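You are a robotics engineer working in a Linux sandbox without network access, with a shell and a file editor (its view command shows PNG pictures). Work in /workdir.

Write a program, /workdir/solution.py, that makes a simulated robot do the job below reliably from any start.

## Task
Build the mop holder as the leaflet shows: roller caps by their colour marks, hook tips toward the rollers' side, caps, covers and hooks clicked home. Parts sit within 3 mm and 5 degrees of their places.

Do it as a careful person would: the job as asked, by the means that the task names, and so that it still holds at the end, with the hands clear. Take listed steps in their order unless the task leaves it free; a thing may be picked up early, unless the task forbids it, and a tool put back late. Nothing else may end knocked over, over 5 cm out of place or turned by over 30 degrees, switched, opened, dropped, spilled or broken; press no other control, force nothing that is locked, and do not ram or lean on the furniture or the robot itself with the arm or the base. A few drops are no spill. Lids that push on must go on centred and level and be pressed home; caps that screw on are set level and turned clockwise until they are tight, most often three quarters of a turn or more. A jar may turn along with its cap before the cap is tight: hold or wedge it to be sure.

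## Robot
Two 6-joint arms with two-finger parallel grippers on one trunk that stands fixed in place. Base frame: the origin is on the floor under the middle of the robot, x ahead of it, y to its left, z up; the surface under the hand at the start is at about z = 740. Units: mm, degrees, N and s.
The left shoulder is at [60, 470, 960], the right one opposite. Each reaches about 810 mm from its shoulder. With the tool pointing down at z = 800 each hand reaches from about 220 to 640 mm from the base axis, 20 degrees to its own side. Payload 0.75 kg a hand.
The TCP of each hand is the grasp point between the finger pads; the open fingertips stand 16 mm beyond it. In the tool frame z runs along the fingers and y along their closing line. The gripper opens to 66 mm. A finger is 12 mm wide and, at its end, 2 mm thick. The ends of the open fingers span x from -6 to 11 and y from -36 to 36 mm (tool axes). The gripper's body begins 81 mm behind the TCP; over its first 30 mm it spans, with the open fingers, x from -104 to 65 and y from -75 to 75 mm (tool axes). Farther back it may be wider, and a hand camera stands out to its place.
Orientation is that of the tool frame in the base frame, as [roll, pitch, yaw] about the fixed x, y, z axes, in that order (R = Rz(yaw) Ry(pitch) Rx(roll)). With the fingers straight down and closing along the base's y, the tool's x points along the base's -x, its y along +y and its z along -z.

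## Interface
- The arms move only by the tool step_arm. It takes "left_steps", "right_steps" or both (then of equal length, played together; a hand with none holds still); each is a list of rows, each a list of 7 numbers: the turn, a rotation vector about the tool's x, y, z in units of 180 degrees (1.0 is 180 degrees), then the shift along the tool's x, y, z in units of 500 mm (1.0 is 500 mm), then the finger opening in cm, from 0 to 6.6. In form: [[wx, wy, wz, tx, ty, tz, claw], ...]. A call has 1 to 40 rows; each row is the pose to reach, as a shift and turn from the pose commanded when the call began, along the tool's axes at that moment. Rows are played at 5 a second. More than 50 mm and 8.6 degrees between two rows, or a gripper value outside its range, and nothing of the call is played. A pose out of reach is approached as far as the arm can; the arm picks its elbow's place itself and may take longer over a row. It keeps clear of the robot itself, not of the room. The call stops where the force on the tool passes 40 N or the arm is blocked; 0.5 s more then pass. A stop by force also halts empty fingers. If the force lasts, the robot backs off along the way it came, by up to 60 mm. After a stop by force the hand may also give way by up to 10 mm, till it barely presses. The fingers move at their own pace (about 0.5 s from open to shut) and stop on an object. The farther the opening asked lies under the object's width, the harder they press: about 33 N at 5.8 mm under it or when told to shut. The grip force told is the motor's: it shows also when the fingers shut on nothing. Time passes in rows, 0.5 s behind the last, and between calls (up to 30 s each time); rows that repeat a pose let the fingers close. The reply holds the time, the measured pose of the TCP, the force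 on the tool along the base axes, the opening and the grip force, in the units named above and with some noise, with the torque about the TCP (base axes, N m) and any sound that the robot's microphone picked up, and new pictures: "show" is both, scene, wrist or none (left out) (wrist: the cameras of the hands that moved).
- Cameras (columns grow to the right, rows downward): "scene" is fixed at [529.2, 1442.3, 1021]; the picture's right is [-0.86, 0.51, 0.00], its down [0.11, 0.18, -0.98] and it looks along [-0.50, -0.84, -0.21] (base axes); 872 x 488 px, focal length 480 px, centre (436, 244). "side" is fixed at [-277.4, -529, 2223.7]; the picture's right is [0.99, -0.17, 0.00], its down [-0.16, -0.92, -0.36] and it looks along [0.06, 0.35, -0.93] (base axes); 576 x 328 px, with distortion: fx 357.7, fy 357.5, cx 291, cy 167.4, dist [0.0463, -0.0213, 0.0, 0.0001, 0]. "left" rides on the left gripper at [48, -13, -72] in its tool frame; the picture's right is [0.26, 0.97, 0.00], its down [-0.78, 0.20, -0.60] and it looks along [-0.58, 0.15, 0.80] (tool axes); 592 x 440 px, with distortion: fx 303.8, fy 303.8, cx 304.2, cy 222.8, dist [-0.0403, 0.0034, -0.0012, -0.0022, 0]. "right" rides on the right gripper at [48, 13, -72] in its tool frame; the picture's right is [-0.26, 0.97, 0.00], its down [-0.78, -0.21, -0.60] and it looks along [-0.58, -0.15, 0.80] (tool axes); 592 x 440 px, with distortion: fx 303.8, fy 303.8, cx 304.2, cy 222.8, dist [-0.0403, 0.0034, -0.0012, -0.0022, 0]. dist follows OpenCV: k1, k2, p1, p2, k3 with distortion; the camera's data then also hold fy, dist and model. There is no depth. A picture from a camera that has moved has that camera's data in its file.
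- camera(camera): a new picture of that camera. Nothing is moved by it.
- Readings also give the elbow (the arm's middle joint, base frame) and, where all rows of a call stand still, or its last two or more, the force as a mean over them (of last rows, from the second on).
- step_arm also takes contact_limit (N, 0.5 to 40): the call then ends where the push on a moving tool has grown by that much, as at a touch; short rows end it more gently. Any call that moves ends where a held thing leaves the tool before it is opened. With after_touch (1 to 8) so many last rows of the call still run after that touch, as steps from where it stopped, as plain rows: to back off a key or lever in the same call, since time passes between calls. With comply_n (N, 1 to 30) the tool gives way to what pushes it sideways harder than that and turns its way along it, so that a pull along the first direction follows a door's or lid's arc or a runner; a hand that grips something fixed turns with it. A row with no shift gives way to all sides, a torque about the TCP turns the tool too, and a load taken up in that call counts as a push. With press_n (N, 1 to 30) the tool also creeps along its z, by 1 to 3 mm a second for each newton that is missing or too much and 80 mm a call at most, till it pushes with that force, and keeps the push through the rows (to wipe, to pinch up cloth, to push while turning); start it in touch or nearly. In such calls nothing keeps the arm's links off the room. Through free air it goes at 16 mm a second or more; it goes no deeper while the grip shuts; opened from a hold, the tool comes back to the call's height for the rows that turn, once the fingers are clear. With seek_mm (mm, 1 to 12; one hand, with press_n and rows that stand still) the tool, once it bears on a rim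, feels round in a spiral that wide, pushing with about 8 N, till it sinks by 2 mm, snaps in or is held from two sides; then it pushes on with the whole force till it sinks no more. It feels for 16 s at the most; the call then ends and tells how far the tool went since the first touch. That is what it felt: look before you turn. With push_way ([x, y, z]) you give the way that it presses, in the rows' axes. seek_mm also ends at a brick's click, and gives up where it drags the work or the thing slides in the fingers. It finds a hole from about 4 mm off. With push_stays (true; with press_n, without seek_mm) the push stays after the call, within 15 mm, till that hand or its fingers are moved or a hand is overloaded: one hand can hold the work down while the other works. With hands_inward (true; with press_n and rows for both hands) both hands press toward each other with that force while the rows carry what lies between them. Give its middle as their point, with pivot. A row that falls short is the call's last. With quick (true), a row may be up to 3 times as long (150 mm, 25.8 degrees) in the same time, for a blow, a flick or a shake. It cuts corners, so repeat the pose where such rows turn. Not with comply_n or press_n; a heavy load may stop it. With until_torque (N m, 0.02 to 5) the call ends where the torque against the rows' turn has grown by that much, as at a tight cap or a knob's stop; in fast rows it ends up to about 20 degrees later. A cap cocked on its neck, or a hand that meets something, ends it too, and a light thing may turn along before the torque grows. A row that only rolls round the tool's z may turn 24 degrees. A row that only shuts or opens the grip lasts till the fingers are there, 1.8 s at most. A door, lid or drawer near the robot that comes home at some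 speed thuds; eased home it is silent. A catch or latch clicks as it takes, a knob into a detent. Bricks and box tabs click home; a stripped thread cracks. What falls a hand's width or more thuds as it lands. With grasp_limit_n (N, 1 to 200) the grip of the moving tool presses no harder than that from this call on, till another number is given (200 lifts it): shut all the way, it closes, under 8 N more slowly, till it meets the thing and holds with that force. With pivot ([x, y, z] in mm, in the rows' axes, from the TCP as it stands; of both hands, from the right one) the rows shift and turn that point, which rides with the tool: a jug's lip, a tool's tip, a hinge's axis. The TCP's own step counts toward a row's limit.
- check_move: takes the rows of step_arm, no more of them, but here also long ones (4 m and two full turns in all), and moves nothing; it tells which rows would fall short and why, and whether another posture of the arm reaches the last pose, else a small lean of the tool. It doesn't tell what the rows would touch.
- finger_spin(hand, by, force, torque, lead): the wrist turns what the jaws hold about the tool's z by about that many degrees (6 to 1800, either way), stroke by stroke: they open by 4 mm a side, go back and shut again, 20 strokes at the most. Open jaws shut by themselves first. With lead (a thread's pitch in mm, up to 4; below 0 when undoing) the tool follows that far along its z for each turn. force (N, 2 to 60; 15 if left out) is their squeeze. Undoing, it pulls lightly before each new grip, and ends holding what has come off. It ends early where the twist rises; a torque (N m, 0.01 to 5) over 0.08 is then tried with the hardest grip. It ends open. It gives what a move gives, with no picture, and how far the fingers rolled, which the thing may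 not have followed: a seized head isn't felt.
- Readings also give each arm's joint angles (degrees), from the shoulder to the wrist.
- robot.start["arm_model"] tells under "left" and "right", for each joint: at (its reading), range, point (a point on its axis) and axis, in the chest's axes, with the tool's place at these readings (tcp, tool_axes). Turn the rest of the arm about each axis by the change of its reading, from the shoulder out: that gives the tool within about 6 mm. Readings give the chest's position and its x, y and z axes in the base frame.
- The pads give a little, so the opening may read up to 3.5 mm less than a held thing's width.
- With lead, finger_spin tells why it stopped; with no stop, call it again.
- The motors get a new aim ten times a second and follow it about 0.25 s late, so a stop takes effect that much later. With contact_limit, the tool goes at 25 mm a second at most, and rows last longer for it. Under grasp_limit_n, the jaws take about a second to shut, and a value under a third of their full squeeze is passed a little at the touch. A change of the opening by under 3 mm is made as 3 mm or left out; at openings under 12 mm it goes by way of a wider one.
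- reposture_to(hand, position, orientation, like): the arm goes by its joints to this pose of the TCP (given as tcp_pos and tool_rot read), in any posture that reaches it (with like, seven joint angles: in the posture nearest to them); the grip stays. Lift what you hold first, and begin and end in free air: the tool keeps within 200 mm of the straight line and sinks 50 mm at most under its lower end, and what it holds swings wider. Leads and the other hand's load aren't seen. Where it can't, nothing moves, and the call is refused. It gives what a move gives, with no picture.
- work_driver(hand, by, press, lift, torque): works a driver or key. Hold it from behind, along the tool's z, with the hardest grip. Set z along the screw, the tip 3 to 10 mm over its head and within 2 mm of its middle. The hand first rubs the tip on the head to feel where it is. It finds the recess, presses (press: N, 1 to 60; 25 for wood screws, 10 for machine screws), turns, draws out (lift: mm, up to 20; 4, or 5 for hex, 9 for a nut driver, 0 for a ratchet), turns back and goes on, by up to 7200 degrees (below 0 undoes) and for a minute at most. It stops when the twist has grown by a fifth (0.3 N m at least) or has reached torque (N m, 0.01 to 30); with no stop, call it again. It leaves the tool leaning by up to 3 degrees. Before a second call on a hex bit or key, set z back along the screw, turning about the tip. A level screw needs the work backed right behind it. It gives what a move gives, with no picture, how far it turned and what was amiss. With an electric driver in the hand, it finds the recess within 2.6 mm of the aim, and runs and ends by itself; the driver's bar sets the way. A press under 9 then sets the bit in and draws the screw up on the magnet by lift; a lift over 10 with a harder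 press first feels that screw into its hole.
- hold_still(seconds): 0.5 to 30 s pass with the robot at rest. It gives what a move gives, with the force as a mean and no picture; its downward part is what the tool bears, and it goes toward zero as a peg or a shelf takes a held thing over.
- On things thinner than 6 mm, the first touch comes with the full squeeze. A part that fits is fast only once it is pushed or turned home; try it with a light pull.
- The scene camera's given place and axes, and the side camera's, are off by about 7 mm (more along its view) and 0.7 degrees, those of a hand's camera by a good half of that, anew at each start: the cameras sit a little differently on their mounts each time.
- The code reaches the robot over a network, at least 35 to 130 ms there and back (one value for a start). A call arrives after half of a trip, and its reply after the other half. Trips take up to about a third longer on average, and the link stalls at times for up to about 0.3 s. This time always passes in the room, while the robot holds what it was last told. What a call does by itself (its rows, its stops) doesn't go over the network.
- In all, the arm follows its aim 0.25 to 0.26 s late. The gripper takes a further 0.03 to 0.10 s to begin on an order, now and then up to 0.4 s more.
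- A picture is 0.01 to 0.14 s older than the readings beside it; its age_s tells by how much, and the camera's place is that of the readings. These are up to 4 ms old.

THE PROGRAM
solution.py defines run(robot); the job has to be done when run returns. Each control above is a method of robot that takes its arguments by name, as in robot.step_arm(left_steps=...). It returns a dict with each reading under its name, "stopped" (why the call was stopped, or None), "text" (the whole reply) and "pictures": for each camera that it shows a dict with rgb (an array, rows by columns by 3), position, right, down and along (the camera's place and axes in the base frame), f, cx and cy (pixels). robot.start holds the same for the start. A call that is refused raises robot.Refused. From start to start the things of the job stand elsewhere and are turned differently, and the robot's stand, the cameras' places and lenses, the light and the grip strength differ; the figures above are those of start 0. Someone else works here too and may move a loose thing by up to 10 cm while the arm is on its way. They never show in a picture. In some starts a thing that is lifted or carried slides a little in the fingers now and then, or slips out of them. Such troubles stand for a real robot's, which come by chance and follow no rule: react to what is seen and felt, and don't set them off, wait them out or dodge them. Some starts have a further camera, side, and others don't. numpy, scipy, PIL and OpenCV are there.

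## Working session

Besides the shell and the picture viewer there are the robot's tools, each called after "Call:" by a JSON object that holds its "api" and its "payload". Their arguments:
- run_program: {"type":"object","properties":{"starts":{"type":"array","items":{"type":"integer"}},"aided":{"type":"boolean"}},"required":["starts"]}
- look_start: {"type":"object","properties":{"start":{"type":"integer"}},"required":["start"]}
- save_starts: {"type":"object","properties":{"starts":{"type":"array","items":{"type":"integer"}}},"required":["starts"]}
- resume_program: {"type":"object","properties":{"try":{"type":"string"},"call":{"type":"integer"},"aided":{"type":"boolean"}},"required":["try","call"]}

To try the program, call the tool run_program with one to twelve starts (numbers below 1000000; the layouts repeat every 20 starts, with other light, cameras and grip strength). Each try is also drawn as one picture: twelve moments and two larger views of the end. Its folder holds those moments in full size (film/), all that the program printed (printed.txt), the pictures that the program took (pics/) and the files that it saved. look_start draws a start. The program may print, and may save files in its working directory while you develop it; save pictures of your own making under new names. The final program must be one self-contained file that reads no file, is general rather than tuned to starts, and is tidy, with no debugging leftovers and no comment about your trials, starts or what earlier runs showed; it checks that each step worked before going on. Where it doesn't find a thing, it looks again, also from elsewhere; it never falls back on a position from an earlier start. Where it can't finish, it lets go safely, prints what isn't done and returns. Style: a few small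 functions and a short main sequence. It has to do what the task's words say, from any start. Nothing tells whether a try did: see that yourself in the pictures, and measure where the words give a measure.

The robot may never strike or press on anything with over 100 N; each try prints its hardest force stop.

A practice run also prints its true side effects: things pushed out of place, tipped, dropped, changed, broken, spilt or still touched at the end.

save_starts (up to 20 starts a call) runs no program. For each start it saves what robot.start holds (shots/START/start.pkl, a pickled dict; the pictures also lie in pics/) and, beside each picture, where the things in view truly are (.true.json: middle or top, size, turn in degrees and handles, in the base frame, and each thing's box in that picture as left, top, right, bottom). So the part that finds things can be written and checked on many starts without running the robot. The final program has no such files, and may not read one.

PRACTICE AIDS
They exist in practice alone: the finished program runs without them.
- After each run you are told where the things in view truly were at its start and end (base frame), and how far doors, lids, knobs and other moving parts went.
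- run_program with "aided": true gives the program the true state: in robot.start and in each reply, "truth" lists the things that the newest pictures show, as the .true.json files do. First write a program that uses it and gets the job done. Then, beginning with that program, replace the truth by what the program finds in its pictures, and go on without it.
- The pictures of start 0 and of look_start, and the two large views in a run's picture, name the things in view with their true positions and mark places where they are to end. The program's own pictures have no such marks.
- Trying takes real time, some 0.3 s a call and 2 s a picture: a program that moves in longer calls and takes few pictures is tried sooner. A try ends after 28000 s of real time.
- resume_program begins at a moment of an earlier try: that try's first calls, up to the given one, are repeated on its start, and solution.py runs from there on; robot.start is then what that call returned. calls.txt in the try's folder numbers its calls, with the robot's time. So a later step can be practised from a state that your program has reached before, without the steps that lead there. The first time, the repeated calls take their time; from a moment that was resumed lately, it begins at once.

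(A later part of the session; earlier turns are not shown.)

Call:
{"api": "run_program", "payload": {"starts": [1688,1624,1805,1834], "aided": true}}

```text
start 1688: the program ran to its end; ended at 432 s after 342 calls; force stops 0; side effects: none; picture: runs/044_start1688/film.png
truly, at the start (base frame, mm): mop holder plate middle [458.0, 36.0, 763.0], turned -118.0 degrees; rubber roller middle [312.0, 436.0, 756.0], turned -16.0 degrees; rubber roller middle [324.0, 384.0, 756.0], turned 89.0 degrees; rubber roller middle [350.0, 319.0, 756.0], turned -116.0 degrees; rubber roller middle [384.0, 434.0, 756.0], turned 89.0 degrees; rubber roller middle [420.0, 384.0, 756.0], turned 173.0 degrees; rubber roller middle [404.0, 330.0, 756.0], turned -40.0 degrees; spirit level middle [462.0, -433.0, 747.0], turned 148.0 degrees; red roller cap middle [565.0, 424.0, 752.0], turned 1.0 degrees; red roller cap middle [464.0, 433.0, 752.0], turned 89.0 degrees; blue roller cap middle [523.0, 332.0, 752.0], turned 89.0 degrees; blue roller cap middle [484.0, 311.0, 752.0], turned -93.0 degrees; green roller cap middle [524.0, 382.0, 752.0], turned 89.0 degrees; green roller cap middle [464.0, 383.0, 752.0], turned 89.0 degrees; cloth hook middle [348.0, -257.0, 755.0], turned 11.0 degrees; cloth hook middle [345.0, -400.0, 755.0], turned 35.0 degrees
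truly, at the end (base frame, mm): mop holder plate middle [376.0, 27.0, 763.0], turned -88.0 degrees; rubber roller middle [312.0, 436.0, 756.0], turned -16.0 degrees; rubber roller middle [324.0, 384.0, 756.0], turned 89.0 degrees; rubber roller middle [350.0, 319.0, 756.0], turned -116.0 degrees; rubber roller middle [384.0, 434.0, 756.0], turned 89.0 degrees; rubber roller middle [420.0, 384.0, 756.0], turned 173.0 degrees; rubber roller middle [404.0, 330.0, 756.0], turned -40.0 degrees; spirit level middle [402.0, -32.0, 762.0], turned 92.0 degrees; red roller cap middle [565.0, 424.0, 752.0], turned 1.0 degrees; red roller cap middle [464.0, 433.0, 752.0], turned 89.0 degrees; blue roller cap middle [523.0, 332.0, 752.0], turned 89.0 degrees; blue roller cap middle [484.0, 311.0, 752.0], turned -93.0 degrees; green roller cap middle [524.0, 382.0, 752.0], turned 89.0 degrees; green roller cap middle [464.0, 383.0, 752.0], turned 89.0 degrees; cloth hook middle [348.0, -257.0, 755.0], turned 11.0 degrees; cloth hook middle [345.0, -400.0, 755.0], turned 35.0 degrees

start 1624: the program ran to its end; ended at 490 s after 395 calls; force stops 0; side effects: none; picture: runs/044_start1624/film.png
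truly, at the start (base frame, mm): mop holder plate middle [553.0, -15.0, 763.0], turned 89.0 degrees; rubber roller middle [362.0, 371.0, 756.0], turned 172.0 degrees; rubber roller middle [380.0, 322.0, 756.0], turned 95.0 degrees; rubber roller middle [385.0, 272.0, 756.0], turned 95.0 degrees; rubber roller middle [436.0, 377.0, 756.0], turned 95.0 degrees; rubber roller middle [452.0, 328.0, 756.0], turned 57.0 degrees; rubber roller middle [445.0, 278.0, 756.0], turned 95.0 degrees; spirit level middle [376.0, -481.0, 747.0], turned -19.0 degrees; red roller cap middle [575.0, 390.0, 752.0], turned 95.0 degrees; red roller cap middle [515.0, 384.0, 752.0], turned 95.0 degrees; blue roller cap middle [626.0, 325.0, 752.0], turned -54.0 degrees; blue roller cap middle [524.0, 285.0, 752.0], turned 95.0 degrees; green roller cap middle [580.0, 340.0, 752.0], turned 95.0 degrees; green roller cap middle [542.0, 334.0, 752.0], turned 162.0 degrees; cloth hook middle [396.0, -335.0, 766.0], turned -84.0 degrees; cloth hook middle [396.0, -415.0, 766.0], turned -100.0 degrees
truly, at the end (base frame, mm): mop holder plate middle [433.0, -23.0, 763.0], turned 90.0 degrees; rubber roller middle [362.0, 371.0, 756.0], turned 172.0 degrees; rubber roller middle [380.0, 322.0, 756.0], turned 95.0 degrees; rubber roller middle [385.0, 272.0, 756.0], turned 95.0 degrees; rubber roller middle [436.0, 377.0, 756.0], turned 95.0 degrees; rubber roller middle [452.0, 328.0, 756.0], turned 57.0 degrees; rubber roller middle [445.0, 278.0, 756.0], turned 95.0 degrees; spirit level middle [410.0, 34.0, 762.0], turned -90.0 degrees; red roller cap middle [575.0, 390.0, 752.0], turned 95.0 degrees; red roller cap middle [515.0, 384.0, 752.0], turned 95.0 degrees; blue roller cap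 middle [626.0, 325.0, 752.0], turned -54.0 degrees; blue roller cap middle [524.0, 285.0, 752.0], turned 95.0 degrees; green roller cap middle [580.0, 340.0, 752.0], turned 95.0 degrees; green roller cap middle [542.0, 334.0, 752.0], turned 162.0 degrees; cloth hook middle [396.0, -335.0, 766.0], turned -84.0 degrees; cloth hook middle [396.0, -415.0, 766.0], turned -100.0 degrees

start 1805: the program ran to its end; ended at 692 s after 494 calls; force stops 0; side effects: none; picture: runs/044_start1805/film.png
truly, at the start (base frame, mm): mop holder plate middle [500.0, -80.0, 763.0], turned -89.0 degrees; rubber roller middle [340.0, 325.0, 756.0], turned 90.0 degrees; rubber roller middle [340.0, 275.0, 756.0], turned 90.0 degrees; rubber roller middle [296.0, 103.0, 752.0], turned 53.0 degrees; rubber roller middle [400.0, 325.0, 756.0], turned 90.0 degrees; rubber roller middle [400.0, 275.0, 756.0], turned 90.0 degrees; rubber roller middle [400.0, 225.0, 756.0], turned 90.0 degrees; spirit level middle [541.0, -456.0, 751.0], turned -28.0 degrees; red roller cap middle [530.0, 336.0, 752.0], turned 68.0 degrees; red roller cap middle [480.0, 325.0, 752.0], turned 90.0 degrees; blue roller cap middle [540.0, 225.0, 752.0], turned 90.0 degrees; blue roller cap middle [492.0, 173.0, 748.0], turned -108.0 degrees; green roller cap middle [586.0, 246.0, 752.0], turned -21.0 degrees; green roller cap middle [448.0, 288.0, 752.0], turned 11.0 degrees; cloth hook middle [341.0, -378.0, 755.0], turned 1.0 degrees; cloth hook middle [371.0, -491.0, 755.0], turned -28.0 degrees
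truly, at the end (base frame, mm): mop holder plate middle [361.0, -83.0, 763.0], turned -93.0 degrees; rubber roller middle [340.0, 325.0, 756.0], turned 90.0 degrees; rubber roller middle [340.0, 275.0, 756.0], turned 90.0 degrees; rubber roller middle [296.0, 103.0, 752.0], turned 53.0 degrees; rubber roller middle [400.0, 325.0, 756.0], turned 90.0 degrees; rubber roller middle [400.0, 275.0, 756.0], turned 90.0 degrees; rubber roller middle [400.0, 225.0, 756.0], turned 90.0 degrees; spirit level middle [420.0, -145.0, 747.0], turned 94.0 degrees; red roller cap middle [530.0, 336.0, 752.0], turned 68.0 degrees; red roller cap middle [480.0, 325.0, 752.0], turned 90.0 degrees; blue roller cap middle [540.0, 225.0, 752.0], turned 90.0 degrees; blue roller cap middle [492.0, 173.0, 748.0], turned -108.0 degrees; green roller cap middle [586.0, 246.0, 752.0], turned -21.0 degrees; green roller cap middle [448.0, 288.0, 752.0], turned 11.0 degrees; cloth hook middle [341.0, -378.0, 755.0], turned 2.0 degrees; cloth hook middle [371.0, -491.0, 755.0], turned -28.0 degrees

start 1834: the program ran to its end; ended at 444 s after 348 calls; force stops 1, the hardest at 40 N; side effects: none; picture: runs/044_start1834/film.png
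truly, at the start (base frame, mm): mop holder plate middle [505.0, -24.0, 763.0], turned 51.0 degrees; rubber roller middle [388.0, 390.0, 756.0], turned 90.0 degrees; rubber roller middle [387.0, 340.0, 756.0], turned 90.0 degrees; rubber roller middle [387.0, 290.0, 756.0], turned 90.0 degrees; rubber roller middle [448.0, 390.0, 756.0], turned 90.0 degrees; rubber roller middle [447.0, 340.0, 756.0], turned 90.0 degrees; rubber roller middle [427.0, 225.0, 752.0], turned -39.0 degrees; spirit level middle [595.0, -348.0, 751.0], turned 22.0 degrees; red roller cap middle [600.0, 404.0, 752.0], turned -60.0 degrees; red roller cap middle [530.0, 409.0, 752.0], turned 57.0 degrees; blue roller cap middle [605.0, 269.0, 752.0], turned 68.0 degrees; blue roller cap middle [513.0, 293.0, 752.0], turned -143.0 degrees; green roller cap middle [587.0, 338.0, 752.0], turned 90.0 degrees; green roller cap middle [527.0, 339.0, 752.0], turned 90.0 degrees; cloth hook middle [416.0, -357.0, 755.0], turned -55.0 degrees; cloth hook middle [398.0, -413.0, 755.0], turned 144.0 degrees
truly, at the end (base frame, mm):
```

```bash
cd /workdir && cp bak/solution_final_038.py solution.py; for d in runs/044_*; do echo $d; cat $d/printed.txt | tail -3; grep -h "LABEL\|SEATED\|BLOCKED\|MISSED\|STOPPED\|excess [^0-]\|not there" $d/log.txt | cut -c1-100 | tr -s ' '; done
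```

```text
runs/044_start1624
 162 SEATED? 65 0.88 [-0.1 0.1 -0.6 -0.1 0.6 0. ]
 165 SEATED? 67 0.87 [ 0.3 0.5 0.6 -2.2 0.3 -0. ]
 165 LABEL normal [([408.0, 33.0, 759.0], 0)]
 194 SEATED? 76 1.00 [-3. -0.8 5.6 -0.4 0.1 0.3]
 197 SEATED? 78 1.00 [-3.1 -1.1 4.7 0.9 -0.2 0.4]
 197 LABEL end+ [([409.0, 30.0, 764.0], 0)]
 228 SEATED? 59 0.79 [ 2.1 -1.6 -1.4 6.6 -7.7 -0.2]
 231 SEATED? 56 0.73 [ 3.5 -1. 0.7 4.1 -4.2 -0.3]
 231 LABEL end- [([409.0, 37.0, 762.0], 10)]
 269 SEATED? 74 1.00 [ 0.3 -0.4 1.8 0.6 -6.7 -0.2]
 272 SEATED? 75 0.95 [ 0.7 -0. 2.7 -0.5 -6.9 -0.3]
 272 LABEL biased [([411.0, 34.0, 762.0], 9)]
 300 SEATED? 35 0.45 [ 1.3 -0.8 1.7 2.8 3.6 -0. ]
 303 SEATED? 35 0.45 [ 1. -0.9 3.8 3. 2.8 0. ]
 303 LABEL side [([412.0, 36.0, 764.0], 27)]
 349 SEATED? 57 0.77 [-1.9 -1.2 -2.3 7. 8.5 0.2]
 352 SEATED? 59 0.77 [-3.9 -1.3 -0.8 6.8 7.7 0.2]
 352 LABEL after1 [([409.0, 29.0, 762.0], 11)]
 387 SEATED? 77 1.00 [-1.1 -0.3 2.3 0.2 8.3 0.3]
 390 SEATED? 74 0.96 [-1. -0.3 2.4 -0. 9.2 0.1]
 390 LABEL after2 [([410.0, 34.0, 762.0], 9)]
runs/044_start1688
 110 SEATED? 70 0.93 [ 0.3 0.7 -0. 0.8 0. -0. ]
 113 SEATED? 67 0.88 [ 0.2 0.4 0.5 2.1 0.2 -0. ]
 113 LABEL normal [([405.0, -33.0, 759.0], 0)]
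 139 SEATED? 77 1.00 [-2.6 0.8 5.1 0.8 -0.1 -0.3]
 142 SEATED? 78 1.00 [-2.7 1. 4.6 0.4 -0.1 -0.3]
 142 LABEL end+ [([406.0, -30.0, 764.0], 0)]
 176 SEATED? 58 0.77 [ 2.1 1.6 -2.1 -6.8 -9.7 0.1]
 179 SEATED? 54 0.70 [ 3.7 0.8 0.6 -4. -4.2 0.3]
 179 LABEL end- [([405.0, -36.0, 762.0], 10)]
 222 SEATED? 70 0.93 [ 1.1 -0.1 1.8 -0.5 -7.6 0.3]
 225 SEATED? 73 0.94 [ 0.9 0.1 2.1 1.1 -8.7 0.4]
 225 LABEL biased [([405.0, -28.0, 762.0], 9)]
 257 SEATED? 54 0.71 [-0.9 -2.1 -2.8 -3.9 5.1 -0.2]
 260 SEATED? 55 0.70 [ 1.3 -1.5 -0.9 -1.5 4.6 -0.1]
 260 LABEL side [([397.0, -30.0, 764.0], 0)]
 296 SEATED? 64 0.84 [ 0.1 -0.3 1.3 -4. 1.3 0. ]
 299 SEATED? 66 0.84 [ 1.6 -0.4 2.3 -3. 1.4 0.1]
 299 LABEL after1 [([401.0, -31.0, 764.0], 0)]
 334 SEATED? 60 0.80 [ 1.8 1. -0.9 -4.3 -7.9 0.2]
 337 SEATED? 72 0.94 [ 3.2 0.3 1.4 -0.6 -6.7 0.6]
 337 LABEL after2 [([402.0, -32.0, 762.0], 10)]
runs/044_start1805
 140 SEATED? 72 0.95 [-0.3 0.5 0.1 1. -0.2 -0.1]
 143 SEATED? 68 0.87 [-0.5 0.3 0.5 2.1 -0.2 -0. ]
 143 LABEL normal [([409.0, -140.0, 759.0], 0)]
 172 SEATED? 51 0.66 [-0.7 1.1 4.2 -1. -0.2 0. ]
 175 SEATED? 79 1.00 [-3.6 1. 4.5 -0.3 -1.7 -0.4]
 175 LABEL end+ [([409.0, -136.0, 764.0], 0)]
 201 SEATED? 72 0.94 [ 1.9 2.1 2.6 -3.6 0.2 0.1]
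 204 SEATED? 16 0.21 [ 1.9 -0.5 -1.2 2.5 4.3 -0. ]
 204 LABEL end- [([410.0, -143.0, 764.0], 0)]
 237 SEATED? 66 0.88 [-0.2 0.2 -0.2 0.8 -0.8 0.1]
 240 SEATED? 66 0.86 [-0.2 -0. 0.3 2.1 -0.8 0. ]
 240 LABEL biased [([408.0, -140.0, 759.0], 0)]
 271 SEATED? 65 0.87 [-0.1 2.7 1.9 11.6 0.1 0. ]
 274 SEATED? 74 1.00 [-0.3 3.3 2. 14. -0. -0. ]
 274 LABEL side [([411.0, -140.0, 761.0], 50)]
 282 excess 3.2
 288 excess 3.2
 294 excess 3.1
 295 MISSED
 308 excess 3.1
 314 excess 3.1
 318 MISSED
 328 excess 3.1
 331 excess 3.1
 336 MISSED
 345 LABEL after1 [([408.0, -145.0, 758.0], 90)]
 354 excess 3.1
 357 MISSED
 386 not there
 484 not there
 489 LABEL after2 [([420.0, -145.0, 747.0], 180)]
 492 LABEL lost
runs/044_start1834
 114 SEATED? 65 0.88 [ 0.3 -0. -0.3 -0.6 -0.2 -0.1]
 117 SEATED? 66 0.87 [ 0.1 0.1 0.6 -2.8 -0.2 0. ]
 117 LABEL normal [([407.0, 33.0, 759.0], 0)]
 146 SEATED? 72 0.95 [-2.8 0.2 2.6 -0.1 7.5 0.5]
 149 SEATED? 74 0.96 [-2.7 -0.1 2. 0.2 7.5 0.6]
 149 LABEL end+ [([406.0, 31.0, 762.0], 10)]
 182 SEATED? 64 0.85 [ 1.9 -1.3 -0.6 4.2 -7.3 -0.3]
 185 SEATED? 72 0.94 [ 3.1 -0.5 1.9 0.8 -6. -0.6]
 185 LABEL end- [([409.0, 34.0, 762.0], 10)]
 220 SEATED? 56 0.76 [ 2.2 -1.7 -1.9 6.8 -8.6 -0.1]
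 223 SEATED? 56 0.72 [ 3.9 -1. 0.8 3.9 -4.5 -0.4]
 223 LABEL biased [([407.0, 37.0, 762.0], 11)]
 252 SEATED? 38 0.51 [-0.3 0.2 0.4 -0.1 -9. -0.1]
 255 SEATED? 43 0.56 [ 1.3 -0. 0.8 0.1 -11.3 -0. ]
 255 LABEL side [([407.0, 33.0, 764.0], 30)]
 269 STOPPED left stopped in row 1 (left hand): the force on the tool passed its limit at 40 N (the 
 270 MISSED
 276 not there
 283 excess 3.2
 288 excess 3.2
 292 MISSED
 298 SEATED? 25 0.37 [ 0.7 0. -1.8 -0.1 -2.2 -0.1]
 301 SEATED? 23 0.31 [ 0.2 0.5 -1.4 -1.8 -3.6 -0.1]
 301 LABEL after1 [([424.0, 24.0, 763.0], 90)]
 340 SEATED? 65 0.87 [-0.3 -0.1 -0.8 0.2 0.7 0. ]
 343 SEATED? 66 0.87 [ 0.1 0.3 0.2 -2.2 0.4 0.1]
 343 LABEL after2 [([441.0, 26.0, 759.0], 180)]
```

```bash
cd /workdir && ls && wc -l core.py find.py job.py solution.py && cmp solution.py bak/solution_final_038.py && echo same && cat job.py
```

```text
__pycache__
ba0.py
ba1.pkl
ba1.py
bak
batch.py
build.py
core.py
cov.py
dbg.py
dev.py
edge.py
fin.py
find.py
fing.py
inhand.py
jl.py
job.py
k0.py
kin1.py
lg.sh
mont.py
off.py
pics
redo.py
runs
shapefit.py
shots
sm.sh
solution.py
start0
t1.py
t2.out
t2.py
t3.py
t4.py
tab.py
v
vis.py
   653 core.py
   150 find.py
   710 job.py
  1452 solution.py
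  2965 total
same
from find import *  #X

# ---------------------------------------------------------------- the bench

LEVELS = np.array([741, 745, 749, 753, 757, 762, 769, 777, 786, 793, 800])
SLAB = block(0, 0, (450, 90, 0))
STAND_X = 178  # the front of the robot's stand
CLEAR = 806  # a height over the tallest part


@lru_cache
def hand_points(opening):
    """Points on the underside of the fingers and of the gripper's body, in the tool's frame."""
    t = np.array([0, .1, .2, .35, .5, .7, 1])[:, None, None]
    finger = (FINGER[:4] * (1 - t) + FINGER[4:] * t).reshape(-1, 3)
    finger = np.vstack([finger, (finger[::2] + finger[1::2]) / 2]) + [0, opening / 2, 0]
    body = [(x, y, -77) for x in np.linspace(-104, 65, 12) for y in np.linspace(-75, 75, 11)]
    return np.vstack([finger, finger * [1, -1, 1], body])


def lead(arm, goal, claw=None):
    """Takes the hand and its load to a pose, above all that stands on the table."""
    start = arm.pose()
    if norm(untwist(inv(start) @ goal)) < 25:
        return arm.glide(goal, 6, claw)
    points = np.vstack([hand_points(arm.claw), *([arm.load.points()] if arm.load else [])])
    way = [above(pose, max(CLEAR - apply(pose, points)[:, 2].min(), 0)) for pose in arm.arc(start, goal)]
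    if tip(way[0])[2] > tip(start)[2] + 3:
        arm.glide(way[0], 14)
    arm.go(way[1:] + way[-1:] + between(way[-1], goal, 10), claw)


def park(arm):
    lead(arm, hand_at((330, 400 * arm.sign, 900), 0))


class Terrain:
    """For several heights, how far each cell of the table is from anything that reaches higher."""

    def __init__(self, heights):
        self.gaps = np.array([cv2.distanceTransform(np.uint8(heights < z), cv2.DIST_L2, 3) for z in LEVELS])

    def crowding(self, points, margin=4):
        """By how much, in all, points come nearer than margin to things."""
        i, j = np.clip(np.round(points[:, :2] - CORNER).astype(int), 0, np.array(CELLS) - 1).T
        level = np.searchsorted(LEVELS, points[:, 2]) - 1
        return np.maximum(margin - self.gaps[level, i, j] * (level >= 0), 0).sum()

    def splits(self, hand, opening):
        """Whether something, such as a tray's wall, stands between the fingertips."""
        return self.crowding(apply(hand, TIP + np.linspace((0, -opening / 2, 0), (0, opening / 2, 0), 15)), .5) > 0


class Bench(Tracker):
    """The trays, the loose parts and the seats that are still empty."""

    def __init__(self, robot):
        super().__init__(robot)
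        self.trays, self.loose, self.empty = {}, [], list(SEATS)
        self.misses, self.fallen, self.tour = [], set(), cycle(TOUR)

    def clicks(self):
        return sum(arm.clicks for arm in self.arms)

    def floor(self, near=35, far=110, aside=150):
        """A map of the height at which parts rest in and round the trays; the plate counts once a part has fallen."""
        heights = np.zeros(CELLS, np.float32)
        outline = block((far - near) / 2, 0, (300 + near + far, 168 + 2 * aside, 0))
        paint(heights, np.vstack([apply(tray, outline) for tray in self.trays.values()]), TABLE)
        for tray in self.trays.values():
            paint(heights, apply(tray, block(0, 0, (298, 166, 0))), TRAY_FLOOR)
        return paint(heights, apply(self.plate(), SLAB), PLATE_TOP * bool(self.fallen))

    def terrain(self, without=None):
        heights = np.full(CELLS, TABLE, np.float32)
        for tray in self.trays.values():
            paint(heights, apply(tray, block(0, 0, (300, 168, 0))), PLATE_TOP)
            paint(heights, apply(tray, block(0, 0, (290, 158, 0))), TRAY_FLOOR)
        solids = moved(self.plate(), [(None, SLAB)] + PLATE + self.placed)
        solids += [solid for part in self.loose if part is not without for solid in moved(part.pose, HULLS[part.kind])]
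        for _, points in sorted(solids, key=lambda solid: solid[1][:, 2].max()):
            paint(heights, points, points[:, 2].max())
        return Terrain(heights + 100 * (GRID[..., 0] < STAND_X))

    def travel(self, arm, goal, claw=None):
        """Gets the other hand out of the way unless it grips, then leads this one to a pose."""
        for other in self.arms:
            if other is not arm and other.claw and tip(other.pose())[1] * other.sign < 300:
                park(other)
        lead(arm, goal, claw)

    def look_at(self, arm, point, distance, yaw, lean):
        goal = arm.sight(point, distance, yaw, lean)
        if goal is not None:
            self.travel(arm, goal, None if arm.load else 66)
        return arm.look()

    def find_plate(self, arm):
        """Looks for the plate from above, first where it was."""
        self.doubt_plate(5)
        for (x, y), distance in zip(((0, 40), (0, 0), (80, 60), (-60, 60), (40, -90)), (270, 350, 350, 350, 380)):
            point = self.plate()[:3, 3] + (x, y * arm.sign, 0)
            if self.see_plate(self.look_at(arm, point, distance, arm.heading(point) / 2, -10)) is not None:
                return
        raise Stuck('the plate was not found')

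    def check_plate(self, arm):
        """Looks where the plate has got to after it was touched."""
        self.doubt_plate(2)
        if self.see_plate(arm.look()) is None:
            self.find_plate(arm)

    def notice(self, view):
        """Replaces what was known of the loose parts within a view by what it shows beside the mounted ones."""
        lookalikes = [(look, points) for look, points in PLATE + self.placed if look != 'black']
        view.hidden |= view.cover(inv(view.camera()) @ self.plate(), lookalikes, 4)
        plan = Plan(view, self.fallen)
        found = plan.parts(self.floor(), [seat.kind for seat in self.empty])
        note(view, *[part.fit for part in found], floor=(dict(self.trays), self.plate(), list(self.placed)))  #D
        self.loose = [part for part in self.loose if not plan.shows(part)]
        for new in found:
            new.sure = new.kind != 'stray' and plan.shows(new)
            same = [part for part in self.loose if norm(new.middle() - part.middle()) < 15 and part not in found]
            if new.sure or not any(part.sure for part in same):
                self.loose = [part for part in self.loose if part not in same] + [new]
        say('   sees', ' '.join('%s%s(%d,%d)%d/%d%s' % (p.kind[:2], '' if upright(p.pose) else '_', *p.middle()[:2], 99 * p.fit.share, 99 * p.fill, '' if p.sure else '?') for p in found))  #D


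# ---------------------------------------------------------------- planning

SPARE = 8


def twins(kind, pose):
    """The poses that a part's symmetry makes equal to this one."""
    return [pose @ turn(2, angle) for angle in range(0, 360, dict(hook=360, level=180).get(kind, 15))]


def grips(kind, leans):
    """Poses of the hand on a part, in the part's frame."""
    return [hand_at((0, 0, MIDDLES[kind]), yaw, lean) @ shift(0, 0, 3.5)
            for yaw in range(0, 360, 90 if kind == 'hook' else 360) for lean in leans]


def effort(arm, terrain, hand, opening):
    """How awkward a pose of the opened hand is; infinite where it is out of reach."""
    if abs(hand[2, 1]) > .2 or not -.7 < hand[2, 0] < .52 or hand[2, 2] > 0:
        return np.inf
    q = arm.joints(hand)
    room = min((q - LOWEST).min(), (HIGHEST - q).min())
    if room < 3 or apply(hand, (0, 0, -200))[0] < 215:
        return np.inf
    return (terrain.crowding(apply(hand, hand_points(opening))) + max(75 - q[2], 0) ** 2 / 40
            + abs(q[5] - q[3]) / 30 + 6 * hand[2, 0] ** 2 + max(15 - room, 0) / 2)


class Move:
    """One carry: its effort, the arm, the part, the grip on it, and the part's pose before and after."""

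    def __init__(self, cost=np.inf, arm=None, part=None, grip=None, start=None, end=None):
        self.cost, self.arm, self.part, self.grip, self.start, self.end = cost, arm, part, grip, start, end
        self.final = False


def cheapest(moves):
    return min([Move(), *moves], key=lambda move: move.cost)


def carries(bench, terrain, part, ends, leans=range(-10, 35, 5)):
    """The ways to carry a part to one of the given poses; ends maps a grip to poses and their further effort."""
    opening, starts = WIDTHS[part.kind] + SPARE, twins(part.kind, part.pose)
    for arm, grip in product(bench.arms, grips(part.kind, leans)):
        costs = [effort(arm, terrain, pose @ grip, opening) + 25 * terrain.splits(pose @ grip, opening)
                 for pose in starts]
        cost, start = min(costs), starts[np.argmin(costs)]
        cost += 30 * sum(norm(untwist(inv(miss) @ start @ grip)) < 12 for miss in bench.misses)
        if part.kind == 'hook' and upright(part.pose):  # it shows best from aslant, its tip along the closing line
            cost += 15 * abs(grip[0, 1]) + max(10 - lean_of(start @ grip), 0)
        if cost < np.inf:
            for end, further in ends(grip):
                yield Move(cost + further + effort(arm, terrain, end @ grip, opening), arm, part, grip, start, end)


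def direct(bench, terrain, part, seat):
    ends = [(pose, 0) for pose in twins(part.kind, bench.plate() @ seat.pose)]
    move = cheapest(carries(bench, terrain, part, lambda grip: ends))
    move.final = True
    return move


def free_spot(bench, terrain, distance, radius):
    """The best place on the table or in a tray with nothing within radius; distance rates the cells."""
    floor = bench.floor(4, -4, -4)
    gap = np.where(floor == TABLE, terrain.gaps[0], terrain.gaps[1] * (floor == TRAY_FLOOR))
    cramped = 2 * np.maximum(radius - gap, 0) ** 2 + 8 * np.maximum(STAND_X + 105 - GRID[..., 0], 0) + 1e4 * (gap == 0)
    cell = np.unravel_index(np.argmin(distance + cramped), CELLS)
    return *GRID[cell], floor[cell]


def home_spot(bench, terrain, sign):
    """A roomy place within easy reach of the arm on one side."""
    return free_spot(bench, terrain, norm(GRID - (430, 330 * sign), axis=2), 45)


def grounded(kind, pose):
    """A pose raised or lowered till the part just touches the level of its origin."""
    return above(pose, pose[2, 3] - Part(kind, pose).points()[:, 2].min())


def tilted(kind, pose, grip, angle):
    """A resting pose tipped about the closing line of a grip, on its lowest edge."""
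    axis = (pose @ grip)[:3, 1]
    return grounded(kind, frame(twist(np.r_[0, 0, 0, axis * angle])[:3, :3] @ pose[:3, :3], pose[:3, 3]))


def stopovers(bench, terrain, kind, spots, seat):
    """The upright poses of a part at the given spots, each with the effort of going on from there to its seat."""
    stops = [flat(*spot, yaw) for spot in spots for yaw in YAWS.get(kind, [0])[::2]]
    efforts = [20 + min(direct(bench, terrain, Part(kind, stop), seat).cost, 60) for stop in stops]
    return [(twin, further) for stop, further in zip(stops, efforts) for twin in twins(kind, stop)]


def stand_up(bench, terrain, part, spots, seat):
    """The carry that tips a lying part onto its foot, or else lays it down turned so that it can be tipped."""
    kind, stops = part.kind, stopovers(bench, terrain, part.kind, spots, seat)

    def tipped(grip):
        return [(tilted(kind, stop, grip, -angle * np.sign(grip[2, 0])), further + abs(angle) / 3)
                for stop, further in stops for angle in (18, 26)]
    lying = grounded(kind, frame(part.pose[:3, :3]))
    turned = [(flat(*spots[-1], yaw) @ lying, 150 + abs(wrap(yaw + np.degrees(np.arctan2(*lying[1::-1, 2])))) / 10)
              for yaw in range(0, 360, 30)]
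    return cheapest([*carries(bench, terrain, part, tipped, (-56, -48, 60, 68)),
                     *carries(bench, terrain, part, lambda grip: turned, (-100, -90, -80, 80, 90, 100))])


def strokes(kind, spot):
    """A cap's poses as it is turned over at a spot: almost on its side, on its side, and almost upright."""
    return [grounded(kind, spot @ shift(x, 0, 0) @ turn(1, angle)) for x, angle in ((0, 108), (-4, 90), (-4, 18))]


def lay_down(bench, terrain, part, arm):
    """The carry that tips a cap from its head onto its side, or else takes it as it is to a roomy place."""
    kind, home, (regrip,) = part.kind, home_spot(bench, terrain, arm.sign), grips(part.kind, [60])
    ways = [strokes(kind, flat(*home, yaw)) for yaw in range(0, 360, 15)]
    tipped = [(way[0], 40 + effort(arm, terrain, way[1] @ regrip, WIDTHS[kind] + SPARE)) for way in ways]
    as_it_is = [(grounded(kind, flat(*home, yaw) @ turn(1, 180)), 150) for yaw in range(0, 360, 30)]
    moves = [*carries(bench, terrain, part, lambda grip: tipped, [150]),
             *carries(bench, terrain, part, lambda grip: as_it_is, (160, 170, 180, 190))]
    return cheapest(move for move in moves if move.arm is arm)


def plan_move(bench, part, seat):
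    """The next carry that brings a part nearer to its seat: there, to the other hand, or onto its foot."""
    terrain = bench.terrain(part)
    if inverted(part.pose):
        return cheapest(lay_down(bench, terrain, part, arm) for arm in bench.arms)
    move = direct(bench, terrain, part, seat) if upright(part.pose) else Move()
    if move.cost < 22:
        return move
    reach = [norm(GRID - shoulder[:2], axis=2) for shoulder in SHOULDERS.values()]
    shared = free_spot(bench, terrain, np.maximum(*reach), 36 if part.kind == 'hook' else 28)
    if not upright(part.pose):
        return stand_up(bench, terrain, part, [shared, home_spot(bench, terrain, np.sign(part.pose[1, 3]))], seat)
    stops = [(stop, further) for stop, further in stopovers(bench, terrain, part.kind, [shared], seat) if further < 80]
    return cheapest([move, *carries(bench, terrain, part, lambda grip: stops)])


# ---------------------------------------------------------------- handling

def last_look(bench, move):
    """Looks at the part from close by; returns it and the hand's pose on it, if it still lies as planned."""
    arm, hand = move.arm, move.start @ move.grip
    bench.loose.remove(move.part)
    bench.notice(bench.look_at(arm, move.part.middle(), 150, heading_of(hand), min(round(lean_of(hand)), 20)))
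    for part in bench.loose:
        for pose in twins(part.kind, part.pose) if part.kind == move.part.kind else ():
            change = untwist(inv(pose) @ move.start)
            if norm(change[:3]) < 10 and norm(change[3:]) < 12:
                return part, pose @ move.grip
    say('   not there')  #D
    return None, hand


def close_on(arm, kind, goal):
    """Lowers the open fingers round a part and shuts them, higher up if a tray's rim is in their way."""
    for lift in (0, 4, 7):
        if arm.glide(above(goal, lift + 1), 6):
            arm.settle(above(goal, lift), 1, 1.2, 2)
        miss = tip(arm.pose()) - tip(goal)
        say('   pick', miss, 'RAISED' * bool(lift))  #D
< truncated lines 339-411 >
...       return put_away(bench, arm)
    for attempt in range(2):
        bench.travel(arm, above(end @ inv(arm.load.pose), 14))
        if not attempt:
            arm.look()
    foot = arm.load.pose[:3, 3]
    height = lower(arm, foot, end[:3, 3])
    say('   down', height)  #D
    if height > 7 and not last_try:
        bench.loose.append(Part('stray', flat(*end[:3, 3])))
        arm.glide(above(arm.pose(), 15), 6)
        return put_away(bench, arm)
    let_go(arm, WIDTHS[part.kind] + SPARE)
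    if end[2, 2] > .7:
        part.pose = flat(*end[:2, 3], part.points()[:, 2].min(), yaw_of(end))
    bench.loose.append(part)
    bench.notice(arm.look())


def put_away(bench, arm):
    """Stands the held part at a free place on the arm's own side."""
    terrain, load = bench.terrain(), arm.load
    spot, rest = home_spot(bench, terrain, arm.sign), grounded(load.kind, frame((arm.pose() @ load.pose)[:3, :3]))
    end = min((flat(*spot, yaw) @ rest for yaw in range(0, 360, 15)),
              key=lambda end: effort(arm, terrain, end @ inv(load.pose), WIDTHS[load.kind] + SPARE))
    set_down(bench, arm, end, True)


def turn_over(bench, arm, end):
    """Lets the held cap tip onto its side between the fingers, grips it from the other side and stands it up."""
    kind, (grip,) = arm.load.kind, grips(arm.load.kind, [60])
    spot = frame((end @ turn(1, -108))[:3, :3], (*end[:2, 3], Part(kind, end).points()[:, 2].min()))
    _, lying, standing = strokes(kind, spot)
    bench.fallen.add(kind)
    bench.travel(arm, above(end @ inv(arm.load.pose), 14))
    if lower(arm, arm.load.pose[:3, 3], end[:3, 3]) > 7:
        return put_away(bench, arm)
    arm.load = None
    arm.grip(WIDTHS[kind] + SPARE)
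    arm.glide(above(lying @ grip, 6))
    if close_on(arm, kind, lying @ grip):
        arm.load = Part(kind, inv(grip))
        return set_down(bench, arm, standing)
    let_go(arm, WIDTHS[kind] + SPARE)
    bench.notice(arm.look())


def hover(bench, arm, local, height, claw=None):
    """Brings the hand or its load over a pose given on the plate; returns that pose as it is seen from there."""
    for attempt in range(4):
        goal = bench.plate() @ local
        bench.travel(arm, above(goal @ inv(arm.load.pose) if arm.load else goal, height), claw)
        plate = bench.see_plate(arm.look())
        seen = frame((bench.plate() @ local)[:3, :3], apply(bench.plate() if plate is None else plate, local[:3, 3]))
        if plate is None and not attempt:
            bench.find_plate(arm)
        elif norm((seen - goal)[:2, 3]) < 6:
            break
    return seen


def thread(arm, goal, depth):
    """Slides the held part onto its peg, feeling round if it meets the rim; tells whether it went on."""
    foot, hand = arm.load.pose[:3, 3], goal @ inv(arm.load.pose)
    arm.glide(above(hand, depth + 7), 3)
    arm.settle(above(hand, depth + 6), 1.5, 3, 1, foot)
    height = lower(arm, foot, goal[:3, 3], depth)
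    for degrees in (.5, .75, 1, 1.2):
        if height < .4 * depth and (depth > 6 or degrees > .75):  # height alone can't tell a low rim from the floor
            break
        arm.wiggle(degrees)
        at = apply(arm.pose(), foot)
        say('      wiggle', degrees, at - goal[:3, 3])  #D
        if at[2] - goal[2, 3] < height - 1:
            height = lower(arm, foot, np.r_[at[:2], goal[2, 3]])
    return height < .4 * depth


def insert(bench, arm, end, seat):
    """Puts the held part on its seat and pushes as hard as the grip holds; tells whether it went on."""
    local, clicks = inv(bench.plate()) @ end, arm.clicks
    for _ in range(3):
        goal = hover(bench, arm, local, seat.depth + 12)
        if abs(yaw_of(inv(arm.pose() @ arm.load.pose) @ goal)) > 45:
            say('   TWISTED')  #D
            break
        if thread(arm, goal, seat.depth) or arm.clicks > clicks:
            press(arm, (6, 11, 16, 20) if seat.clicks and arm.clicks == clicks else ())
            let_go(arm, WIDTHS[seat.kind] + SPARE)
            bench.check_plate(arm)
            return True
        say('   BLOCKED')  #D
        arm.glide(above(arm.pose(), 12), 4)
        bench.doubt_plate(2)
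    return False


def press_home(bench, seat):
    """Presses a part on its seat with the fingertips, astride a hook's stem; tells whether they met the part."""
    terrain, opening = bench.terrain(), 13 * (seat.kind == 'hook')
    top = seat.pose @ shift(0, 0, 15.5)
    hands = [hand_at(top[:3, 3], yaw, lean) @ shift(-min(lean, 4), 0, 0) for lean in range(0, 35, 3)
             for yaw in ((90, 270) if opening else range(0, 360, 15))]
    arm, local = min(product(bench.arms, hands),
                     key=lambda pair: effort(pair[0], terrain, above(bench.plate() @ pair[1], 20), opening))
    goal = hover(bench, arm, local, 45, 66)
    arm.grip(opening)
    arm.glide(above(goal, 9), 6)
    height = lower(arm, TIP, tip(goal), 3)
    say('   PRESS HOME', arm.side, height, 'lean', lean_of(goal))  #D
    press(arm, (10, 16, 21, 25, 28, 45) if height > -4 else ())
    let_go(arm, opening)
    bench.check_plate(arm)
    return height > -4


# ---------------------------------------------------------------- the job

class Seat:
    """A part's place on the plate, how far it slides on, and whether it clicks home."""

    def __init__(self, kind, at, z, depth, clicks):
        self.kind, self.pose, self.depth, self.clicks = kind, shift(*at, z), depth, clicks


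SEATS = ([Seat('level', CRADLE, 0, 5, False)] + [Seat('roller', at, 0, 33, False) for at in AXLES]
         + [Seat(min(MARKS, key=lambda colour: abs(MARKS[colour][0] - at[0])), at, 24.2, 9, True) for at in AXLES]
         + [Seat('hook', at, 0, 10, True) for at in STUDS] + [Seat('cover', at, 0, 8, True) for at in BOSSES])


def calibrate(bench, arm):
    """Finds the camera's place on the hand and the plate, and learns the arm's errors from sights of it."""
    for y in (400, 300, 480, 350):
        if arm.find_mount(arm.look()):
            break
        arm.glide(hand_at((380, y * arm.sign, 950), 0))
    else:
        raise Stuck("a hand's camera could not make out its fingers")
    bench.find_plate(arm)
    for offset, distance, turned, lean in ((60, 230, 35, 0), (130, 170, -30, -10), (130, 150, 20, 10)):
        point = apply(bench.plate(), (offset * arm.sign * np.sign(bench.plate()[1, 0]), 0, 0))
        bench.see_plate(bench.look_at(arm, point, distance, arm.heading(point) + turned * arm.sign, lean))


def find_tray_of(bench, arm):
    for x, y in product((450, 380, 520), (350, 280, 420)):
        point = np.array([x, bench.plate()[1, 3] + y * arm.sign, TABLE])
        tray = find_tray(Plan(bench.look_at(arm, point, 400, -15 * arm.sign, -25)))
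        if tray is not None and tray[1, 3] * arm.sign > 0:
            bench.trays[arm.side] = tray
            say(arm.side, 'tray', tray[:2, 3], yaw_of(tray))  #D
            return
    raise Stuck('a tray was not found')


IN_TRAY = (-70, -60), (70, -60), (70, 60), (-70, 60)
ROUND_TRAY = (-100, -190), (-100, -330), (40, -330), (40, -190), (190, -120), (190, 60), (40, 160), (-90, 160)
TOUR = [(hand, point, yaw) for yaw in (-15, -55) for points in (IN_TRAY, ROUND_TRAY)
        for hand in (0, 1) for point in points]


def survey(bench):
    """Looks for loose parts from the next place of a tour in and round both trays."""
    hand, (x, y), yaw = next(bench.tour)
    arm = bench.arms[hand]
    tray = bench.trays[arm.side]
    bench.notice(bench.look_at(arm, apply(tray, (x, y * arm.sign, 0)), 260, yaw_of(tray) + yaw * arm.sign, -20))


def hold_axle(bench, arm):
    """Grips the plate's outer axle on the arm's side; returns the hand's pose on the plate."""
    axle = apply(bench.plate(), (140 * arm.sign * np.sign(bench.plate()[1, 0]), 12, 9))
    hands = [hand_at(axle, arm.heading(axle), lean) for lean in range(10, 45, 4)]
    hold = next((hand for hand in hands if arm.room(hand) > 8), hands[-1])
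    goal = hover(bench, arm, inv(bench.plate()) @ hold, 55, 40)
    arm.glide(goal, 8)
    arm.settle(goal, 1, 2, 2)
    arm.grip(0)
    say(arm.side, 'holds', float(arm.width))  #D
    return inv(bench.plate()) @ arm.pose()


def haul(bench):
    """Draws the plate with both hands to where they reach all of it."""
    trays = list(bench.trays.values())
    middle = np.maximum(np.mean([apply(tray, (-62, 0, 0)) for tray in trays], 0), (STAND_X + 195, -np.inf, 0))
    yaw = np.degrees(np.arctan2(*(trays[0] - trays[1])[1::-1, 3]))
    for _ in range(4):
        if norm(middle[:2] - bench.state[-3:-1]) < 14 and abs((yaw - bench.state[-1] + 90) % 180 - 90) < 5:
            return
        holds = [(arm, hold_axle(bench, arm)) for arm in bench.arms]
        if all(abs(arm.width - 9.5) < 2 for arm in bench.arms):
            start = bench.state[-3:].copy()
            way = np.r_[middle[:2] - start[:2], (yaw - start[2] + 90) % 180 - 90]
            for share, (arm, hold) in product(np.linspace(0, 1, int(norm(way * [1, 1, 3]) / 22) + 2)[1:], holds):
                bench.state[-3:] = start + way * share
                arm.glide(bench.plate() @ hold)
        bench.doubt_plate(8)
        for arm in bench.arms:
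            arm.grip(30)
        for arm in bench.arms:
            let_go(arm, 30)
            bench.check_plate(arm)


def choose(bench, seat):
    """The best next carry for a seat, of a part that has fallen on the plate first; it looks round till it has one."""
    for looks in range(2 * len(TOUR)):
        moves = [plan_move(bench, part, seat) for part in bench.loose if part.kind == seat.kind]
        if moves := [move for move in moves if move.arm]:
            return min(moves, key=lambda move: move.cost - 60 * (move.part.points()[:, 2].min() > PLATE_TOP - 3))
        say('no move for', seat.kind)  #D
        if looks == len(TOUR):
            bench.fallen.add(seat.kind)
        survey(bench)
    raise Stuck('no %s was found within reach' % seat.kind)


def sightings(bench, arm, seat, lean):
    """Fits of a part on its seat as seen from two sides, each with the part's offset from the seat."""
    for turned in (0, 40):
        point = apply(bench.plate() @ seat.pose, (0, 0, 8))
        view = bench.look_at(arm, point, 130, arm.heading(point) + turned * arm.sign, lean)
        if (plate := bench.see_plate(view)) is not None:
            pose = inv(view.camera()) @ plate @ seat.pose
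            fit = view.fit(pose, SHAPES[seat.kind], spread(.7, .7, 1.5, 4, 4, .5), (5, 4, 3, 2), step=3)
            say('   SEATED?', fit.hits, '%.2f' % fit.share, untwist(inv(pose) @ fit.pose)); note(view, fit)  #D
            yield fit, untwist(inv(pose) @ fit.pose)


def seated(bench, arm, seat):
    """Looks whether a seat holds its part."""
    return any(fit.share > .5 and fit.hits > 25 for fit, _ in sightings(bench, arm, seat, -10))


def lies_flat(bench, arm, seat):
    """Looks from aslant whether a part lies flat on the floor of its seat."""
    return any(fit.share > .8 and offset[2] < 1.3 and norm(offset[3:]) < 4.5
               for fit, offset in sightings(bench, arm, seat, 10))


def recover(bench, move, seat):
    """Looks for a part that has slipped from the fingers; tells whether it fell onto its seat."""
    arm, way = move.arm, np.linspace(tip(move.arm.pose()), move.start[:3, 3], 3)
    say('DROPPED', way[0])  #D
    let_go(arm, WIDTHS[seat.kind] + SPARE)
    bench.check_plate(arm)
    if move.final and seated(bench, arm, seat):
        return True
    bench.fallen.add(seat.kind)
    for point in way:
        bench.notice(bench.look_at(arm, np.r_[point[:2], TABLE], 230, arm.heading(point), -15))
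    return False


def carry(bench, move, seat):
    """Makes one carry; tells whether the seat now holds a part."""
    say(seat.kind, seat.pose[:2, 3], move.arm.side, 'cost', move.cost, 'from', move.start[:3, 3], 'to', move.end[:3, 3], 'FINAL' if move.final else '', 'lean', *[lean_of(p @ move.grip) for p in (move.start, move.end)], 'yaw', *[heading_of(p @ move.grip) for p in (move.start, move.end)])  #D
    if not pick(bench, move):
        return False
    try:
        if inverted(move.start) and not inverted(move.end):
            turn_over(bench, move.arm, move.end)
        elif not move.final:
            set_down(bench, move.arm, move.end)
        elif insert(bench, move.arm, move.end, seat):
            return True
        else:
            bench.fallen.add(seat.kind)
            put_away(bench, move.arm)
            return seated(bench, move.arm, seat)
    except Dropped:
        return recover(bench, move, seat)
    return False


def click_home(bench, seat, clicks):
    """Presses a seated part till it is heard to click; tells whether it is home, or else has come off."""
    for _ in range(4):
        if bench.clicks() > clicks:
            return True
        if not press_home(bench, seat):
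            return False
    if bench.clicks() == clicks:
        print('Not done: a %s did not click home' % seat.kind)
    return True


def secure(bench, arm, seat, clicks):
    """Tells whether a part is home: a push fit clicks, the level lies flat. If not, it looks where the part is."""
    if click_home(bench, seat, clicks) if seat.clicks else seat.kind != 'level' or lies_flat(bench, arm, seat):
        return True
    say('   NOT HOME')  #D
    bench.fallen.add(seat.kind)
    point = (bench.plate() @ seat.pose)[:3, 3]
    bench.notice(bench.look_at(arm, point, 200, arm.heading(point), -15))
    return False


def mount(bench, seat):
    """Brings a part to its seat, by as many carries as it takes, and sees it home."""
    for _ in range(30):
        move, clicks = choose(bench, seat), bench.clicks()
        if carry(bench, move, seat) and secure(bench, move.arm, seat, clicks):
            bench.placed += moved(seat.pose, SHAPES[seat.kind])
            bench.empty.remove(seat)
            say('   RESULT', seat.kind, 'ok')  #D
            return
    raise Stuck('no %s could be mounted' % seat.kind)


def prepare(bench):
    """Finds the plate, the trays and the loose parts, and brings the plate within reach."""
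    for arm in bench.arms[::-1]:
        calibrate(bench, arm)
    for arm in bench.arms:
        find_tray_of(bench, arm)
    haul(bench)
    for _ in IN_TRAY * 2:
        survey(bench)


def withdraw(bench, arm):
    """Lets go of whatever the hand still holds and takes it clear of the work."""
    with suppress(Dropped, arm.robot.Refused):
        if arm.load:
            put_away(bench, arm)
    if not arm.claw:
        let_go(arm, 36)
    park(arm)


def run(robot):
    robot = Rec(robot)  #D
    bench = Bench(robot)
    try:
        prepare(bench)
        for seat in SEATS:
            mount(bench, seat)
        note(bench.look_at(bench.arms[1], bench.plate()[:3, 3], 330, 0, -20), final=1)  #D
    except (Stuck, robot.Refused) as reason:
        print('Not done, as %s: %s' % (reason, ', '.join(seat.kind for seat in bench.empty)))
    finally:  #D
        dump()  #D
    for arm in bench.arms:
        withdraw(bench, arm)
    dump()  #D
```

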